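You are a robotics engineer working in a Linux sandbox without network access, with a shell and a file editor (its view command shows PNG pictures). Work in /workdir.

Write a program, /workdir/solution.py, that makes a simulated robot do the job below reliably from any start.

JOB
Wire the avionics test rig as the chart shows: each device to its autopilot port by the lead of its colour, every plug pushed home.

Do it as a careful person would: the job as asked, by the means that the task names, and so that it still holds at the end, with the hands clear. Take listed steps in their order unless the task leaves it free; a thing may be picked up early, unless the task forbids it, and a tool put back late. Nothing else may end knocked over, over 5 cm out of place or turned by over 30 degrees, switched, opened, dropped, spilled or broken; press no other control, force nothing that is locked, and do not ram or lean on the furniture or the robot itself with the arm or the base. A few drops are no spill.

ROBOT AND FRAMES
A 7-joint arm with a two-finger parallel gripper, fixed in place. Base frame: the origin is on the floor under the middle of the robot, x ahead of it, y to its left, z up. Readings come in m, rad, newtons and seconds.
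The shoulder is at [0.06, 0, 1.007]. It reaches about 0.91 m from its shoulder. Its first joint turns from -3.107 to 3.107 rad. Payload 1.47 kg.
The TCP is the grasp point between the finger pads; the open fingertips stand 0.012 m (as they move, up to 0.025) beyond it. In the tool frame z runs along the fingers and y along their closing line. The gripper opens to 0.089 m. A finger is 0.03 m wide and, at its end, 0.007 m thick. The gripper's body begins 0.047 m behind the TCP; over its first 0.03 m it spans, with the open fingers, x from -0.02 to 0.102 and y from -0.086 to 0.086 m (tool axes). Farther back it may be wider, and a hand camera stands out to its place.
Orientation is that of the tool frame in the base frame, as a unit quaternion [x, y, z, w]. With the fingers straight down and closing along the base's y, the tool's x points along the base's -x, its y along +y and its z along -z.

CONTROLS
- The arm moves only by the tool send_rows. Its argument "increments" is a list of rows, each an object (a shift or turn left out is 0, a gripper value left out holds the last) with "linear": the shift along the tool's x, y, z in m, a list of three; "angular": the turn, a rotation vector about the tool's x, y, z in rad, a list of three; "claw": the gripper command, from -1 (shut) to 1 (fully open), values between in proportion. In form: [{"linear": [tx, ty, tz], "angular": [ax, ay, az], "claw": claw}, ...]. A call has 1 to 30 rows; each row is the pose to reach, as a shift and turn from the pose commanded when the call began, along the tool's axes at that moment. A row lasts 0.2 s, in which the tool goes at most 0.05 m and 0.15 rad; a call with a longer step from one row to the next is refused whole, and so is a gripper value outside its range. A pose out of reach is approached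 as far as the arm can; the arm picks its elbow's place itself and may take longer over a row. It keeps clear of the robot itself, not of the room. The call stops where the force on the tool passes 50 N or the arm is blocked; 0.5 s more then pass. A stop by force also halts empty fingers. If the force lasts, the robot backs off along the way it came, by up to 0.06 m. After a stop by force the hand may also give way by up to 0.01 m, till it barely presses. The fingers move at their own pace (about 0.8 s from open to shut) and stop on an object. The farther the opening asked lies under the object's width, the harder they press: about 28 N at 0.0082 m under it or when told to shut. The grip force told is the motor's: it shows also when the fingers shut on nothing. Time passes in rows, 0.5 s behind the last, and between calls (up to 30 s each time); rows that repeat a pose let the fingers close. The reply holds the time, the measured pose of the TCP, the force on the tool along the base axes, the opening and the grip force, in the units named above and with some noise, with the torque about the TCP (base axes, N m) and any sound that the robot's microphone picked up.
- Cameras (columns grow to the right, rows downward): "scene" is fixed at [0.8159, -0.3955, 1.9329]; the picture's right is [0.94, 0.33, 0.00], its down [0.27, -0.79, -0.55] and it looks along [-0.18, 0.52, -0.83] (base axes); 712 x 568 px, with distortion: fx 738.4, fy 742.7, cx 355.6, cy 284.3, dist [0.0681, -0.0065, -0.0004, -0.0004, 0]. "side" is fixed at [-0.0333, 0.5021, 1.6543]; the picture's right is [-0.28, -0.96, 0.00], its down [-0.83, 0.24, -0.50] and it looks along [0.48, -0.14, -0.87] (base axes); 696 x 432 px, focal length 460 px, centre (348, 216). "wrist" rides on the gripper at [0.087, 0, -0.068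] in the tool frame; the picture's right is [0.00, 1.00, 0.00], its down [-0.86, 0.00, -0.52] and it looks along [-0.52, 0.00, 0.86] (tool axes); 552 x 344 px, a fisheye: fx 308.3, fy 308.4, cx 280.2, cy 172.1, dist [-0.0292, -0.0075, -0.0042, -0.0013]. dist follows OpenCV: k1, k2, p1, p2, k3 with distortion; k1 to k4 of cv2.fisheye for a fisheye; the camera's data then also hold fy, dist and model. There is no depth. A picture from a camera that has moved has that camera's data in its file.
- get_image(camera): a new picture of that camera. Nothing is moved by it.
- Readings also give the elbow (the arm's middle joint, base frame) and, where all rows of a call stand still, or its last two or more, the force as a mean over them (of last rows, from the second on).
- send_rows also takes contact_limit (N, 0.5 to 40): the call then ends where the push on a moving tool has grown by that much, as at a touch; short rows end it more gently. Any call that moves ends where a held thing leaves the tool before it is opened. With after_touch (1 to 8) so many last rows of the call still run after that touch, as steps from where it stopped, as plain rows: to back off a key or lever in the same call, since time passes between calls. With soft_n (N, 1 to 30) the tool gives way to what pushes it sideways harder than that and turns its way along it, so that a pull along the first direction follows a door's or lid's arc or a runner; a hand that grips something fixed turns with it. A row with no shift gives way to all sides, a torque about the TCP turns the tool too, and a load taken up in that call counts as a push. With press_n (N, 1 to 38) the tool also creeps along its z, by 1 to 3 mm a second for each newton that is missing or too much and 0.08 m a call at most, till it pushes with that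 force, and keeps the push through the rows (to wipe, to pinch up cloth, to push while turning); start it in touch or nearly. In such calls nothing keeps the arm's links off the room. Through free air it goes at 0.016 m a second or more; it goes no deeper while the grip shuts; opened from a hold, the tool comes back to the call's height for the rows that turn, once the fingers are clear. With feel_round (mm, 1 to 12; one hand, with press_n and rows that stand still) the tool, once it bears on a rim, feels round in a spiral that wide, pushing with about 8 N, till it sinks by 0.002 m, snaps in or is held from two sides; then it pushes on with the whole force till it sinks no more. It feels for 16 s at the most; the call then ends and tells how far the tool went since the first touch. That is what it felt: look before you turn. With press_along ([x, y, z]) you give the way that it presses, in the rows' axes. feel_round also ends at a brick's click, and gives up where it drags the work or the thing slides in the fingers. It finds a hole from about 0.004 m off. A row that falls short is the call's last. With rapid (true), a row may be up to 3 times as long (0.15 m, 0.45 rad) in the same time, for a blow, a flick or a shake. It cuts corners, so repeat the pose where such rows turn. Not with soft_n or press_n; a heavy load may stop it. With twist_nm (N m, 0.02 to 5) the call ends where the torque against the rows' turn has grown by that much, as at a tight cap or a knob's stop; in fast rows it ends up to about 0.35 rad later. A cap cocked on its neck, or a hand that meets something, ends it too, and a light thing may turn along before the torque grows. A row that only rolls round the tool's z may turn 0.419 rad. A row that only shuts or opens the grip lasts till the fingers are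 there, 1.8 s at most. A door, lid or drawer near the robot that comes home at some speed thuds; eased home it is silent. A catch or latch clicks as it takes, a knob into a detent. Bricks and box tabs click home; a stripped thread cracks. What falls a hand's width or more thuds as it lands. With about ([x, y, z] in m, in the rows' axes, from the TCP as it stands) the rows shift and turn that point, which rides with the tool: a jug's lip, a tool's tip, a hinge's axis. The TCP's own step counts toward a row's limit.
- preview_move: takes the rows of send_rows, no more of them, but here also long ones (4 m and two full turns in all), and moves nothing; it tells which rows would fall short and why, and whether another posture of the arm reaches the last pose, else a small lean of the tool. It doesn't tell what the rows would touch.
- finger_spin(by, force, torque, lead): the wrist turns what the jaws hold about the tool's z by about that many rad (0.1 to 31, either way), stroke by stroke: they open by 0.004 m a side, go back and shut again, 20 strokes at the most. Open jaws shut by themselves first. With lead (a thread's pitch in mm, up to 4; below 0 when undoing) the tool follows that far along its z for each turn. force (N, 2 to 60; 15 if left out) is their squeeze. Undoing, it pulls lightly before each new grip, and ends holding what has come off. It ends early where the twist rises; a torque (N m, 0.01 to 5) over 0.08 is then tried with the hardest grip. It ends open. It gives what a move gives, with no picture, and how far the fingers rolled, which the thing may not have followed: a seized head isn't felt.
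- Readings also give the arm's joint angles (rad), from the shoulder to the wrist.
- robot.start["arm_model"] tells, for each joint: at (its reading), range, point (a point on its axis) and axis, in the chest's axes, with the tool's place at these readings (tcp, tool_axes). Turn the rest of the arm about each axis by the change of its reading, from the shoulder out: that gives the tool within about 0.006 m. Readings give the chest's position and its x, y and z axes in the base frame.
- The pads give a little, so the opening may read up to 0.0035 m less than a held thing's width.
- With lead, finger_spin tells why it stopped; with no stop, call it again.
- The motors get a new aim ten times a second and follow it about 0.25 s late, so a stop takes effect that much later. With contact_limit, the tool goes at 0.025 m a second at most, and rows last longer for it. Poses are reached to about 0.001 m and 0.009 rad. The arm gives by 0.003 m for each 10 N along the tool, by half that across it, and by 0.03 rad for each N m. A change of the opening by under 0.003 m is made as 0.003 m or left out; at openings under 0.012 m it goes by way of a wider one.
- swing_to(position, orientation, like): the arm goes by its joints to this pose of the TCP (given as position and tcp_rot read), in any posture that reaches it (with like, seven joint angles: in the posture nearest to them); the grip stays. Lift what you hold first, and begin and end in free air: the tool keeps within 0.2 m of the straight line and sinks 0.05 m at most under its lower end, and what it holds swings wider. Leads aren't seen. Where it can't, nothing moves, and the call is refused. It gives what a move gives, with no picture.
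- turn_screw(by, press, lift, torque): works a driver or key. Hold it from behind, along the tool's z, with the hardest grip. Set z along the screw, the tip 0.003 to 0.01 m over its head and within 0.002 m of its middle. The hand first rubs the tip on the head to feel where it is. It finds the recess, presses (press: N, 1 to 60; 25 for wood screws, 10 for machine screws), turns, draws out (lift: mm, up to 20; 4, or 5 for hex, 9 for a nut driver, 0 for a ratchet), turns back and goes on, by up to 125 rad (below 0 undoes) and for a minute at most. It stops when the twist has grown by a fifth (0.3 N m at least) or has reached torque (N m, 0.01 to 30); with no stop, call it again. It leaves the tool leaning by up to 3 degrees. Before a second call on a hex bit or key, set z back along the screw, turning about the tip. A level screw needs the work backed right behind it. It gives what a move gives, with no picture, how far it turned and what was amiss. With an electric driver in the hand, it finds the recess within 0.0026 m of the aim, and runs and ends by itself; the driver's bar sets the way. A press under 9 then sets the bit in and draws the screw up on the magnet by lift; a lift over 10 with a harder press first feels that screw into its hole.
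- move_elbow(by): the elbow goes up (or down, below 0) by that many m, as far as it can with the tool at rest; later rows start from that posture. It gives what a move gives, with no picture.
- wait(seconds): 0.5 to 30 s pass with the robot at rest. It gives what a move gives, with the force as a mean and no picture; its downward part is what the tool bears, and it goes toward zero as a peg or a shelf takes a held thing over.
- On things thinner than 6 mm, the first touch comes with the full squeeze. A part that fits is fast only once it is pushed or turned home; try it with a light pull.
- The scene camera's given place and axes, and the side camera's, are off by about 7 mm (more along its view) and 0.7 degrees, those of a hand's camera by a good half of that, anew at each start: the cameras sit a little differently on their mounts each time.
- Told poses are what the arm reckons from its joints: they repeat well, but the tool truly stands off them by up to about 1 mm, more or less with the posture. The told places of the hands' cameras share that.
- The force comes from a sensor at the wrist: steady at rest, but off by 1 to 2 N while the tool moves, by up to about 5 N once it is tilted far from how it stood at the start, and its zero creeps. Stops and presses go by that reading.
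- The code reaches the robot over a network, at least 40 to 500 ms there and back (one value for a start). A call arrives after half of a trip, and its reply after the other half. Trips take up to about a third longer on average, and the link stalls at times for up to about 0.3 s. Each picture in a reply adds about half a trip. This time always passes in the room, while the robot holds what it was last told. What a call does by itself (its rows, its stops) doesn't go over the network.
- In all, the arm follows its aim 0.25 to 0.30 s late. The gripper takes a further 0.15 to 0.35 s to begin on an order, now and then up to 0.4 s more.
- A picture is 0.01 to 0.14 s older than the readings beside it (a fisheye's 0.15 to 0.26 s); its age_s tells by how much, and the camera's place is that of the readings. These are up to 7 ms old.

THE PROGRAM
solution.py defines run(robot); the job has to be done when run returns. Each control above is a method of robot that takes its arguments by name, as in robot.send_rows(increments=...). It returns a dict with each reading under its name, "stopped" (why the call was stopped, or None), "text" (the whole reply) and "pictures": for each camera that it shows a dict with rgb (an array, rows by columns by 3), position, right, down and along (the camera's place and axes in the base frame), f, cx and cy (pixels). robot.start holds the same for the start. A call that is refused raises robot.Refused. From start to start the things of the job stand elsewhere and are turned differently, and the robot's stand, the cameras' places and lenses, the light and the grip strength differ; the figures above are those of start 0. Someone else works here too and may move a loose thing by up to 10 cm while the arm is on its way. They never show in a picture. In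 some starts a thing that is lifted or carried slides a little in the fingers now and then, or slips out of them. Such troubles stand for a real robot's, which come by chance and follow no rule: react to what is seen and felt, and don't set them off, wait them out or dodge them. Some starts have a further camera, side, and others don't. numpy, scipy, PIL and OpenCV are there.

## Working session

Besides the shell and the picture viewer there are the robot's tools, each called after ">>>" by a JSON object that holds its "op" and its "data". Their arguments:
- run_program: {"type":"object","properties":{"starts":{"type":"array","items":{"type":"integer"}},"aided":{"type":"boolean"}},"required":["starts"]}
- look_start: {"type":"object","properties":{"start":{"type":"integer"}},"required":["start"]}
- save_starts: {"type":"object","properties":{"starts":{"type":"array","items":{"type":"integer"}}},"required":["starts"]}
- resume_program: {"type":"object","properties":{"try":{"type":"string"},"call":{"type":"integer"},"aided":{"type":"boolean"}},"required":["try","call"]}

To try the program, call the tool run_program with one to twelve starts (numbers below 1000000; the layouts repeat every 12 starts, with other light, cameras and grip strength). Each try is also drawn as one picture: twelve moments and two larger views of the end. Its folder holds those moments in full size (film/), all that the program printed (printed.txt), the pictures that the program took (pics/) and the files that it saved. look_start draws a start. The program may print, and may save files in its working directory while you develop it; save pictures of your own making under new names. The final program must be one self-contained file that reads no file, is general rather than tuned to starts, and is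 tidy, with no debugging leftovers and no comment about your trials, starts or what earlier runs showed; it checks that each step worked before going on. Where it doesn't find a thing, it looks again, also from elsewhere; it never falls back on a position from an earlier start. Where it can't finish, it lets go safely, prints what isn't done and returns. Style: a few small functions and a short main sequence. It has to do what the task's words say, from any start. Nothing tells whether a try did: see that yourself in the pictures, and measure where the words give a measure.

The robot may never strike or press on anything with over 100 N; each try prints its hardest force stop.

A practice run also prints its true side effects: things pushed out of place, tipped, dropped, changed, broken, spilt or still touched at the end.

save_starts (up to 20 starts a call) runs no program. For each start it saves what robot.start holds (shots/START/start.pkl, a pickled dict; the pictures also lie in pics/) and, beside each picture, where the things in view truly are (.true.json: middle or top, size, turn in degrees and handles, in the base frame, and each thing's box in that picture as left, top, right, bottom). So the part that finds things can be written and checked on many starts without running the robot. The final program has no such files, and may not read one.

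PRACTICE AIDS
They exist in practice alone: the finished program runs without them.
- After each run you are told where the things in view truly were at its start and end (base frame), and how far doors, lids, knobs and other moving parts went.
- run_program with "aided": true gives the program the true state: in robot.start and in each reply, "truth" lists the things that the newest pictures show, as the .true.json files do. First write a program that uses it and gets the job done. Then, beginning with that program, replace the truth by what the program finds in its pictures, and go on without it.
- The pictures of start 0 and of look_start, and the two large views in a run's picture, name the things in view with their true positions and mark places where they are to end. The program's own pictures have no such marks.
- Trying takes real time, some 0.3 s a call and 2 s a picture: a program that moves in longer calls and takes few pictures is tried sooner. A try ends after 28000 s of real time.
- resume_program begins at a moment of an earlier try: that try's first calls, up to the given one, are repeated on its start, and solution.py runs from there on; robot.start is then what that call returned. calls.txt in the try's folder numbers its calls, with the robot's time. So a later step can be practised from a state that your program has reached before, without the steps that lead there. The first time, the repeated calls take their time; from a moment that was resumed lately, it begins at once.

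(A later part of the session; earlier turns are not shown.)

View /workdir/tmp/a.png

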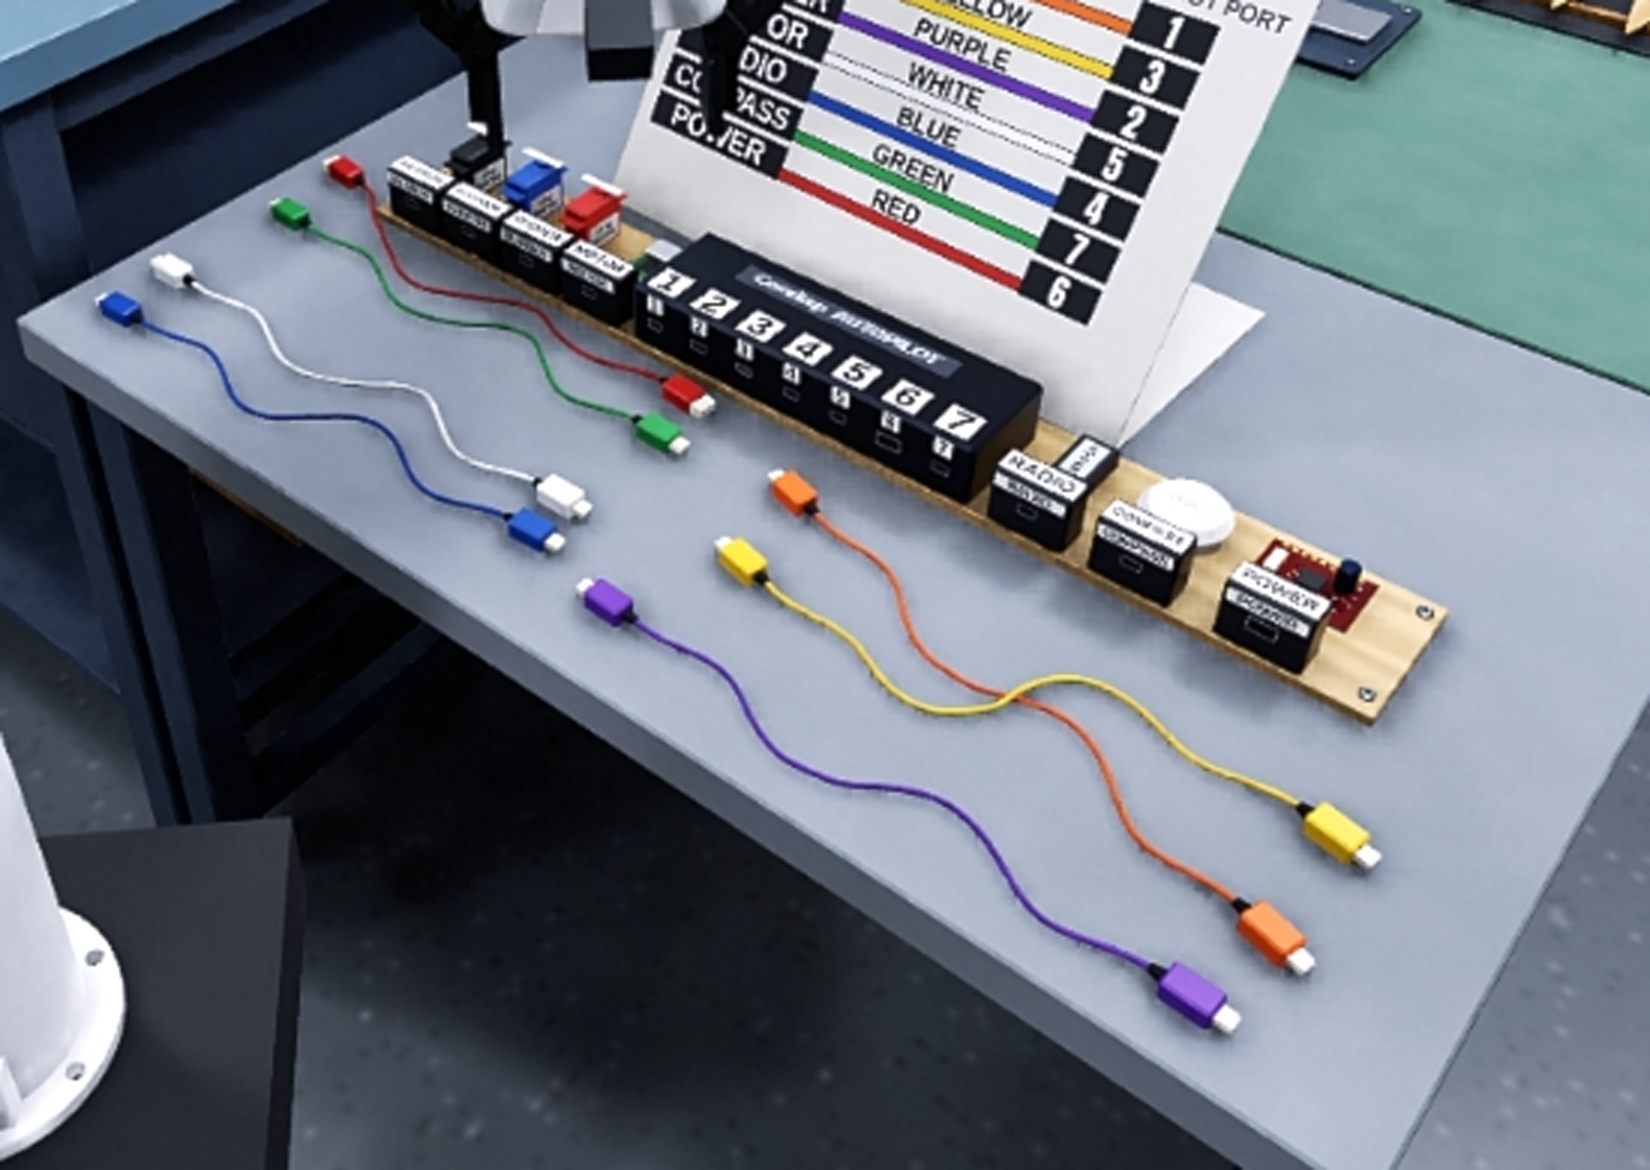

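```bash
mkdir -p /workdir/dev; cd /workdir; cat > dev/base.py <<'EOF'
import numpy as np, cv2, pickle, time
from scipy.spatial.transform import Rotation as Rot

def tool_rot(yaw, tilt):
    c, s = np.cos(yaw), np.sin(yaw)
    f = np.array([c, s, 0.]); up = np.array([0, 0, 1.])
    x = f*np.cos(tilt) + up*np.sin(tilt)
    z = f*np.sin(tilt) - up*np.cos(tilt)
    return np.column_stack([x, np.cross(z, x), z])

class Arm:
    def __init__(s, robot):
        s.r = robot; s.log = []; s.take(robot.start, 'start')
    def take(s, rep, tag=''):
        s.rep = rep
        if 'position' in rep:
            s.p = np.array(rep['position']); s.R = Rot.from_quat(rep['tcp_rot']).as_matrix()
        s.log.append((tag, rep))
        return rep
    def go(s, p=None, R=None, claw=None, step=0.04, turn=0.14, hold=0, **kw):
        p = s.p if p is None else np.array(p, float); R = s.R if R is None else R
        while True:
            d = s.R.T @ (p - s.p); w = Rot.from_matrix(s.R.T @ R).as_rotvec()
            n = int(max(1, np.ceil(np.linalg.norm(d)/step), np.ceil(np.linalg.norm(w)/turn)))
            m = min(n, 30-hold)
            rows = [dict(linear=list(map(float, d*min(k, m)/n)), angular=list(map(float, w*min(k, m)/n))) for k in range(1, m+1+hold)]
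            if claw is not None:
                for r in rows: r['claw'] = claw
            rep = s.take(s.r.send_rows(increments=rows, **kw), 'go')
            if m == n or rep['stopped']: return rep
    def swing(s, p, R, like=None):
        kw = {} if like is None else dict(like=like)
        return s.take(s.r.swing_to(position=list(map(float, p)), orientation=list(map(float, Rot.from_matrix(R).as_quat())), **kw), 'swing')
    def look(s, cam='wrist', tag='look'):
        rep = s.r.get_image(camera=cam); s.log.append((tag, rep)); return rep
    def save(s, name='log.pkl'):
        pickle.dump(s.log, open(name, 'wb'))
EOF
cat > dev/e1.py <<'EOF'
def run(robot):
    a = Arm(robot); D = np.radians
    t=time.time()
    r = a.swing([0.42, 0, 1.0], tool_rot(0, D(31)), like=[0, 0, 0, 1.5, 0, 1.3, 0]); print(r['text'], r['pictures'].keys(), time.time()-t)
    r = a.look(); print(r['text'], r.keys(), time.time()-t)
    for y in (0.25, 0.0, -0.25):
        r = a.go([0.50, y, 0.88], tool_rot(0, D(31))); print(r['text'], r['pictures'].keys(), time.time()-t)
        a.look()
    for y in (-0.3, -0.2, -0.1, 0, 0.1, 0.2, 0.3):
        r = a.go([0.53, y, 0.82], tool_rot(0, D(31)))
        a.look()
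    for y in (0.3, 0.2, 0.1, 0, -0.1, -0.2, -0.3):
        r = a.go([0.47, y, 0.79], tool_rot(0, D(65)))
        print(r['text'])
        a.look()
    a.go([0.45, 0, 0.9], tool_rot(0, D(31)))
    for c in (0, -0.5, -0.62, -1):
        r = a.go(claw=c, hold=3); print(r['text'])
        a.look()
    a.look('scene')
    print(robot.preview_move(increments=[dict(linear=[0.2,0,0.1]),dict(linear=[0.5,0,0.3])]))
    print(time.time()-t)
    a.save()
EOF
cat dev/base.py dev/e1.py > solution.py
```

```text
(no output)
```

>>> {"op": "run_program", "data": {"starts": [3], "aided": true}}

```text
start 3: the program ran to its end; ended at 56 s after 47 calls; force stops 0; side effects: none; picture: runs/003_start3/film.png
truly, at the start (base frame, m): orange lead middle [0.413, -0.257, 0.732]; orange plug middle [0.414, -0.078, 0.736], turned 0.0 degrees; orange plug middle [0.412, -0.436, 0.736], turned 180.0 degrees; yellow lead middle [0.507, -0.279, 0.732]; yellow plug middle [0.481, -0.102, 0.736], turned 8.0 degrees; yellow plug middle [0.532, -0.457, 0.736], turned -172.0 degrees; purple lead middle [0.362, -0.265, 0.732]; purple plug middle [0.357, -0.085, 0.736], turned 2.0 degrees; purple plug middle [0.367, -0.444, 0.736], turned -178.0 degrees; white lead middle [0.414, 0.195, 0.732]; white plug middle [0.422, 0.374, 0.736], turned -3.0 degrees; white plug middle [0.406, 0.016, 0.736], turned 177.0 degrees; blue lead middle [0.352, 0.163, 0.732]; blue plug middle [0.358, 0.342, 0.736], turned -2.0 degrees; blue plug middle [0.346, -0.017, 0.736], turned 178.0 degrees; green lead middle [0.532, 0.086, 0.732]
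truly, at the end (base frame, m): orange lead middle [0.413, -0.257, 0.732]; orange plug middle [0.414, -0.078, 0.736], turned 0.0 degrees; orange plug middle [0.412, -0.436, 0.736], turned 180.0 degrees; yellow lead middle [0.507, -0.279, 0.732]; yellow plug middle [0.481, -0.102, 0.736], turned 8.0 degrees; yellow plug middle [0.532, -0.457, 0.736], turned -172.0 degrees; purple lead middle [0.362, -0.265, 0.732]; purple plug middle [0.357, -0.085, 0.736], turned 2.0 degrees; purple plug middle [0.367, -0.444, 0.736], turned -178.0 degrees; white lead middle [0.414, 0.195, 0.732]; white plug middle [0.422, 0.374, 0.736], turned -3.0 degrees; white plug middle [0.406, 0.016, 0.736], turned 177.0 degrees; blue lead middle [0.352, 0.163, 0.732]; blue plug middle [0.358, 0.342, 0.736], turned -2.0 degrees; blue plug middle [0.346, -0.017, 0.736], turned 178.0 degrees; green lead middle [0.532, 0.086, 0.732]
'corners': [[0.414, -0.098, 0.736], [0.412, -0.416, 0.736], [0.412, -0.416, 0.736], [0.414, -0.098, 0.736]], 'top_z': 0.736}, {'name': 'orange plug', 'centre': [0.414, -0.078, 0.736], 'size': [0.016, 0.013, 0.042], 'yaw': 0.0, 'tilt': 90, 'foot_top_z': [0.73, 0.743]}, {'name': 'orange plug', 'centre': [0.412, -0.436, 0.736], 'size': [0.016, 0.013, 0.042], 'yaw': 180.0, 'tilt': 90, 'foot_top_z': [0.73, 0.743]}, {'name': 'yellow lead', 'centre': [0.507, -0.279, 0.732], 'corners': [[0.484, -0.122, 0.736], [0.529, -0.436, 0.736], [0.529, -0.436, 0.736], [0.484, -0.122, 0.736]], 'top_z': 0.736}, {'name': 'yellow plug', 'centre': [0.481, -0.102, 0.736], 'size': [0.016, 0.013, 0.042], 'yaw': 8.0, 'tilt': 90, 'foot_top_z': [0.73, 0.743]}, {'name': 'yellow plug', 'centre': [0.532, -0.457, 0.736], 'size': [0.016, 0.013, 0.042], 'yaw': -172.0, 'tilt': 90, 'foot_top_z': [0.73, 0.743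]}, {'name': 'purple lead', 'centre': [0.362, -0.265, 0.732], 'corners': [[0.358, -0.106, 0.736], [0.367, -0.423, 0.736], [0.367, -0.423, 0.736], [0.358, -0.106, 0.736]], 'top_z': 0.736}, {'name': 'purple plug', 'centre': [0.357, -0.085, 0.736], 'size': [0.016, 0.013, 0.042], 'yaw': 2.0, 'tilt': 90, 'foot_top_z': [0.73, 0.743]}, {'name': 'purple plug', 'centre': [0.367, -0.444, 0.736], 'size': [0.016, 0.013, 0.042], 'yaw': -178.0, 'tilt': 90, 'foot_top_z': [0.73, 0.743]}, {'name': 'white lead', 'centre': [0.414, 0.195, 0.732], 'corners': [[0.421, 0.354, 0.736], [0.407, 0.036, 0.736], [0.407, 0.036, 0.736], [0.421, 0.354, 0.736]], 'top_z': 0.736}, {'name': 'white plug', 'centre': [0.422, 0.374, 0.736], 'size': [0.016, 0.013, 0.042], 'yaw': -3.0, 'tilt': 90, 'foot_top_z': [0.73, 0.743]}, {'name': 'white plug', 'centre': [0.406, 0.016, 0.736], 'size': [0.016, 0.013, 0.042], 'yaw': 177.0, 'tilt': 90, 'foot_top_z': [0.73, 0.743]}, {'name': 'blue lead', 'centre': [0.352, 0.163, 0.732], 'corners': [[0.357, 0.321, 0.736], [0.347, 0.004, 0.736], [0.347, 0.004, 0.736], [0.357, 0.321, 0.736]], 'top_z': 0.736}, {'name': 'blue plug', 'centre': [0.358, 0.342, 0.736], 'size': [0.016, 0.013, 0.042], 'yaw': -2.0, 'tilt': 90, 'foot_top_z': [0.73, 0.743]}, {'name': 'blue plug', 'centre': [0.346, -0.017, 0.736], 'size': [0.016, 0.013, 0.042], 'yaw': 178.0, 'tilt': 90, 'foot_top_z': [0.73, 0.743]}, {'name': 'green lead', 'centre': [0.532, 0.086, 0.732], 'corners': [[0.535, 0.245, 0.736], [0.529, -0.073, 0.736], [0.529, -0.073, 0.736], [0.535, 0.245, 0.736]], 'top_z': 0.736}], 'pictures': {}}
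103.71338820457458
```

```bash
cd /workdir; ls runs/003_start3 runs/003_start3/*/; cut -c1-300 runs/003_start3/printed.txt | head -150; cat runs/003_start3/calls.txt | cut -c1-200 | head -20
```

```text
runs/003_start3:
calls.txt
film
film.png
log.pkl
pics
printed.txt
solution.py

runs/003_start3/film/:
00_0s.png
01_8s.png
02_13s.png
03_19s.png
04_25s.png
05_31s.png
06_31s.png
07_38s.png
08_45s.png
09_50s.png
10_56s.png
11_56s.png

runs/003_start3/pics/:
000_scene.json
000_scene.png
000_side.json
000_side.png
000_wrist.json
000_wrist.png
002_wrist.json
002_wrist.png
005_wrist.json
005_wrist.png
007_wrist.json
007_wrist.png
010_wrist.json
010_wrist.png
012_wrist.json
012_wrist.png
014_wrist.json
014_wrist.png
017_wrist.json
017_wrist.png
019_wrist.json
019_wrist.png
021_wrist.json
021_wrist.png
024_wrist.json
024_wrist.png
026_wrist.json
026_wrist.png
028_wrist.json
028_wrist.png
031_wrist.json
031_wrist.png
033_wrist.json
033_wrist.png
035_wrist.json
035_wrist.png
038_wrist.json
038_wrist.png
040_wrist.json
040_wrist.png
042_wrist.json
042_wrist.png
046_wrist.json
046_wrist.png
048_wrist.json
048_wrist.png
051_wrist.json
051_wrist.png
053_wrist.json
053_wrist.png
054_scene.json
054_scene.png
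time_s: 4.5
position: [0.4197, 0.0, 0.9996]
tcp_rot: [0.964, 0.0, 0.266, 0.002]
wrist_force: [-0.7, 0.1, -0.8]
torque: [-0.02, -0.1, -0.04]
gripper_width: 0.0887
finger_force: 0.0
joint angles: [1.0, -1.197, -0.789, 2.719, -1.107, 1.114, 0.805]
elbow: [-0.0491, -0.2378, 1.148]
chest position: [-0.0002, -0.0001, 1.0071]
chest axes: [[1.0, 0.0, 0.0], [0.0, 1.0, 0.0], [0.0, 0.0, 1.0]] dict_keys([]) 5.7285847663879395
taken dict_keys(['stopped', 'text', 'taken', 'truth', 'pictures']) 7.664435148239136
time_s: 7.7
position: [0.5012, 0.2509, 0.8815]
tcp_rot: [0.963, -0.001, 0.268, -0.002]
wrist_force: [-0.9, -0.1, -0.5]
torque: [-0.01, -0.12, -0.04]
gripper_width: 0.0887
finger_force: 0.2
joint angles: [1.843, 0.164, -1.307, 2.433, -0.562, 0.236, 1.1]
elbow: [0.092, 0.0728, 1.2941]
joints allow a turn about the tool's z of: [2.967, -4.363]
chest position: [-0.0002, -0.0001, 1.0071]
chest axes: [[1.0, 0.0, 0.0], [0.0, 1.0, 0.0], [0.0, 0.0, 1.0]] dict_keys([]) 10.699430465698242
time_s: 10.7
position: [0.4995, -0.0005, 0.8799]
tcp_rot: [0.964, -0.001, 0.266, 0.0]
wrist_force: [-0.5, 0.0, -0.5]
torque: [-0.03, -0.06, -0.05]
gripper_width: 0.0887
finger_force: 0.1
joint angles: [2.976, 0.168, -2.918, 2.754, 0.279, 0.014, -0.211]
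elbow: [0.0631, 0.011, 1.304]
joints allow a turn about the tool's z of: [4.014, -0.524]
chest position: [-0.0002, -0.0002, 1.0071]
chest axes: [[1.0, 0.0, 0.0], [0.0, 1.0, 0.0], [0.0, 0.0, 1.0]] dict_keys([]) 16.87309765815735
time_s: 13.4
position: [0.5014, -0.2505, 0.8809]
tcp_rot: [0.963, 0.002, 0.27, 0.0]
wrist_force: [-0.1, -0.7, -0.2]
torque: [0.06, 0.0, -0.01]
gripper_width: 0.0887
finger_force: 0.1
joint angles: [2.548, -0.054, -3.081, 2.393, 0.908, 0.337, -1.353]
elbow: [0.1179, -0.035, 1.297]
joints allow a turn about the tool's z of: [4.363, -1.745]
chest position: [-0.0001, -0.0002, 1.0071]
chest axes: [[1.0, 0.0, -0.0001], [0.0, 1.0, 0.0001], [0.0001, -0.0001, 1.0]] dict_keys([]) 21.18018651008606
time_s: 29.1
position: [0.5055, 0.2991, 0.8078]
tcp_rot: [0.924, 0.0, 0.382, -0.003]
wrist_force: [-0.7, 0.0, -0.9]
torque: [-0.03, -0.11, -0.07]
gripper_width: 0.0887
finger_force: 0.1
joint angles: [3.058, -1.44, -1.759, 2.032, 0.878, -1.649, -1.152]
elbow: [0.3549, 0.0268, 1.035]
out of reach, approached as far as the arm can: row 3 (row 3: joint 1, 6 at its end (1 is at the shoulder); short by 0.013 m and 0.105 rad)
joints allow a turn about the tool's z of: [4.189, -1.92]
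chest position: [-0.0002, -0.0001, 1.0071]
chest axes: [[1.0, 0.0, 0.0], [0.0, 1.0, 0.0], [0.0, 0.0, 1.0]]
time_s: 30.9
position: [0.4838, 0.2311, 0.7962]
tcp_rot: [0.873, 0.004, 0.488, -0.003]
wrist_force: [-0.1, -0.1, -1.1]
torque: [-0.02, -0.07, -0.05]
gripper_width: 0.0887
finger_force: 0.0
joint angles: [3.06, -1.175, -2.133, 2.391, 0.703, -1.653, -0.675]
elbow: [0.344, 0.0208, 1.094]
out of reach, approached as far as the arm can: row 3 (row 3: joint 1, 6 at its end (1 is at the shoulder); short by 0.035 m and 0.122 rad)
joints allow a turn about the tool's z of: [3.665, -2.269]
chest position: [-0.0002, -0.0001, 1.0071]
chest axes: [[1.0, -0.0001, 0.0], [0.0001, 1.0, 0.0], [0.0, 0.0, 1.0]]
time_s: 33.2
position: [0.4712, 0.1001, 0.7916]
tcp_rot: [0.848, -0.002, 0.53, -0.001]
wrist_force: [-0.3, 0.2, -1.2]
torque: [-0.05, -0.11, -0.11]
gripper_width: 0.0887
finger_force: 0.0
joint angles: [3.06, -0.916, -2.616, 2.724, 0.394, -1.649, -0.244]
elbow: [0.3208, 0.005, 1.1492]
joints allow a turn about the tool's z of: [0.0, 0.0]
chest position: [-0.0002, -0.0001, 1.0071]
chest axes: [[1.0, -0.0001, 0.0], [0.0001, 1.0, 0.0], [0.0, 0.0, 1.0]]
time_s: 35.3
position: [0.4691, -0.0001, 0.7903]
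tcp_rot: [0.843, 0.0, 0.538, 0.002]
wrist_force: [-0.2, -0.3, -0.6]
torque: [-0.02, -0.03, -0.04]
gripper_width: 0.0887
finger_force: 0.0
joint angles: [3.054, -0.85, -3.06, 2.808, -0.002, -1.653, -0.072]
elbow: [0.314, -0.0181, 1.161]
joints allow a turn about the tool's z of: [0.0, 0.0]
chest position: [-0.0002, -0.0001, 1.0071]
chest axes: [[1.0, -0.0001, 0.0], [0.0001, 1.0, 0.0], [0.0, 0.0, 1.0]]
time_s: 37.6
position: [0.4681, -0.0993, 0.7891]
tcp_rot: [0.84, -0.001, 0.542, 0.0]
wrist_force: [0.0, -0.1, -1.8]
torque: [-0.05, -0.17, -0.06]
gripper_width: 0.0887
finger_force: 0.1
joint angles: [2.211, -0.883, -2.768, 2.791, -0.459, -1.414, -0.524]
elbow: [0.229, -0.195, 1.155]
joints allow a turn about the tool's z of: [5.236, -2.793]
chest position: [-0.0002, -0.0001, 1.0071]
chest axes: [[1.0, 0.0, 0.0], [0.0, 1.0, 0.0], [0.0, 0.0, 1.0]]
time_s: 39.6
position: [0.4707, -0.1996, 0.7899]
tcp_rot: [0.843, 0.001, 0.537, -0.001]
wrist_force: [-0.8, -0.3, -1.0]
torque: [-0.03, -0.13, -0.04]
gripper_width: 0.0887
finger_force: 0.0
joint angles: [1.73, -0.864, -2.662, 2.644, -0.785, -1.025, -0.515]
elbow: [0.124, -0.2461, 1.162]
joints allow a turn about the tool's z of: [5.585, -2.793]
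chest position: [-0.0002, -0.0001, 1.0071]
chest axes: [[1.0, 0.0, 0.0], [0.0, 1.0, 0.0], [0.0, 0.0, 1.0]]
time_s: 41.8
position: [0.4702, -0.3008, 0.7903]
tcp_rot: [0.844, 0.0, 0.537, 0.001]
wrist_force: [-0.3, 0.0, -0.7]
torque: [-0.04, -0.05, -0.08]
gripper_width: 0.0887
finger_force: 0.1
joint angles: [1.553, -0.909, -2.672, 2.334, -1.161, -0.805, -0.202]
elbow: [0.0791, -0.26, 1.1499]
joints allow a turn about the tool's z of: [6.109, -2.967]
chest position: [-0.0002, -0.0001, 1.0071]
chest axes: [[1.0, -0.0001, 0.0], [0.0001, 1.0, 0.0], [0.0, 0.0, 1.0]]
time_s: 47.5
position: [0.4498, 0.0007, 0.8996]
tcp_rot: [0.963, 0.001, 0.27, -0.001]
wrist_force: [-0.8, -0.2, -0.4]
mean force: [-0.6, -0.25, -0.53]
torque: [0.01, -0.09, -0.03]
gripper_width: 0.0447
finger_force: 0.2
joint angles: [1.749, 0.442, -2.112, 2.545, -1.97, -0.583, 1.892]
elbow: [0.0869, 0.107, 1.284]
joints allow a turn about the tool's z of: [1.222, -6.109]
chest position: [-0.0002, -0.0001, 1.0071]
chest axes: [[1.0, 0.0, 0.0], [0.0, 1.0, 0.0], [0.0, 0.0, 1.0]]
time_s: 50.0
position: [0.4498, 0.0007, 0.8996]
tcp_rot: [0.963, 0.001, 0.27, -0.001]
1 4.5 s swing_to
2 4.9 s get_image
3 7.7 s send_rows
4 8.0 s get_image
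5 10.7 s send_rows
6 11.0 s get_image
7 13.4 s send_rows
8 13.8 s get_image
9 15.5 s send_rows
10 15.8 s get_image
11 17.4 s send_rows
12 17.7 s get_image
13 19.3 s send_rows
14 19.6 s get_image
15 21.2 s send_rows
16 21.6 s get_image
17 23.1 s send_rows
18 23.4 s get_image
19 25.2 s send_rows
20 25.5 s get_image
```

View /workdir/runs/003_start3/film.png

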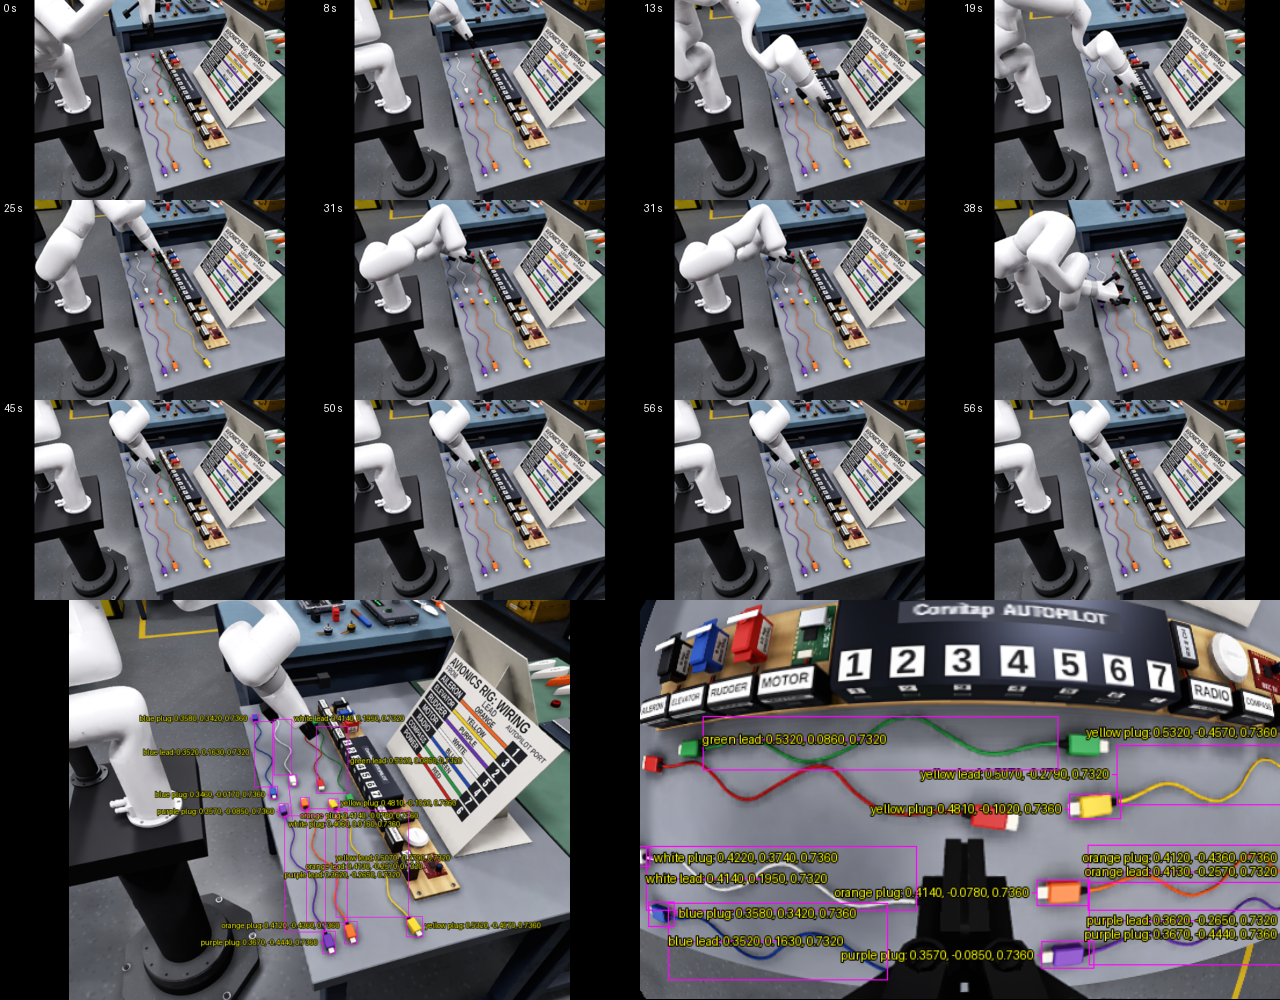

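```bash
cd /workdir; cat > dev/mont.py <<'EOF'
import sys, cv2, numpy as np
def mont(ims, cols, scale=1.0):
    ims=[cv2.resize(i,None,fx=scale,fy=scale,interpolation=cv2.INTER_CUBIC if scale>1 else cv2.INTER_AREA) for i in ims]
    h=max(i.shape[0] for i in ims); w=max(i.shape[1] for i in ims)
    rows=(len(ims)+cols-1)//cols
    out=np.zeros((rows*h,cols*w,3),np.uint8)
    for k,i in enumerate(ims):
        if i.ndim==2: i=np.dstack([i]*3)
        out[k//cols*h:k//cols*h+i.shape[0],k%cols*w:k%cols*w+i.shape[1]]=i
    return out
if __name__=='__main__':
    out,cols,scale=sys.argv[1],int(sys.argv[2]),float(sys.argv[3])
    ims=[]
    for f in sys.argv[4:]:
        i=cv2.imread(f); cv2.putText(i,f.split('/')[-1][:-4],(3,12),0,0.4,(0,255,255),1); ims.append(i)
    cv2.imwrite(out,mont(ims,cols,scale))
EOF
P=runs/003_start3/pics; python3 dev/mont.py tmp/a.png 2 1.7 $P/002_wrist.png $P/005_wrist.png $P/007_wrist.png $P/010_wrist.png $P/012_wrist.png $P/019_wrist.png;  python3 dev/mont.py tmp/b.png 2 1.7 $P/028_wrist.png $P/031_wrist.png $P/033_wrist.png $P/035_wrist.png $P/038_wrist.png $P/040_wrist.png $P/042_wrist.png $P/051_wrist.png; cut -c1-300 runs/003_start3/printed.txt | tail -45
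```

```text
elbow: [0.0869, 0.107, 1.284]
joints allow a turn about the tool's z of: [1.222, -6.109]
chest position: [-0.0002, -0.0001, 1.0071]
chest axes: [[1.0, 0.0, 0.0], [0.0, 1.0, 0.0], [0.0, 0.0, 1.0]]
time_s: 50.0
position: [0.4498, 0.0007, 0.8996]
tcp_rot: [0.963, 0.001, 0.27, -0.001]
wrist_force: [-0.8, -0.2, -0.4]
mean force: [-0.62, -0.25, -0.49]
torque: [0.01, -0.1, -0.03]
gripper_width: 0.022
finger_force: 0.0
joint angles: [1.749, 0.442, -2.112, 2.545, -1.97, -0.583, 1.892]
elbow: [0.0869, 0.107, 1.284]
joints allow a turn about the tool's z of: [1.222, -6.109]
chest position: [-0.0002, -0.0001, 1.0071]
chest axes: [[1.0, 0.0, 0.0], [0.0, 1.0, 0.0], [0.0, 0.0, 1.0]]
time_s: 52.3
position: [0.4498, 0.0007, 0.8996]
tcp_rot: [0.963, 0.001, 0.27, -0.001]
wrist_force: [-0.5, -0.3, -0.5]
mean force: [-0.63, -0.22, -0.53]
torque: [0.03, -0.06, -0.02]
gripper_width: 0.0171
finger_force: 0.0
joint angles: [1.749, 0.442, -2.112, 2.545, -1.97, -0.583, 1.892]
elbow: [0.0869, 0.107, 1.284]
joints allow a turn about the tool's z of: [1.222, -6.109]
chest position: [-0.0002, -0.0001, 1.0071]
chest axes: [[1.0, 0.0, 0.0], [0.0, 1.0, 0.0], [0.0, 0.0, 1.0]]
time_s: 54.9
position: [0.4498, 0.0007, 0.8996]
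tcp_rot: [0.963, 0.001, 0.27, -0.001]
wrist_force: [-0.7, -0.2, -0.3]
mean force: [-0.66, -0.25, -0.52]
torque: [0.0, -0.07, -0.03]
gripper_width: 0.0
finger_force: 22.0
joint angles: [1.749, 0.442, -2.112, 2.545, -1.97, -0.583, 1.892]
elbow: [0.0869, 0.107, 1.284]
joints allow a turn about the tool's z of: [1.222, -6.109]
chest position: [-0.0002, -0.0001, 1.0071]
chest axes: [[1.0, 0.0, 0.0], [0.0, 1.0, 0.0], [0.0, 0.0, 1.0]]
{'stopped': None, 'text': 'would fall short: row 2 (row 2: the arm is stretched; short by 0.279 m and 0.0 rad; no clear posture reaches the last pose from here)', 'would fall short': 'row 2 (row 2: the arm is stretched; short by 0.279 m and 0.0 rad; no clear posture reaches the last pose from here)'
103.71338820457458
```

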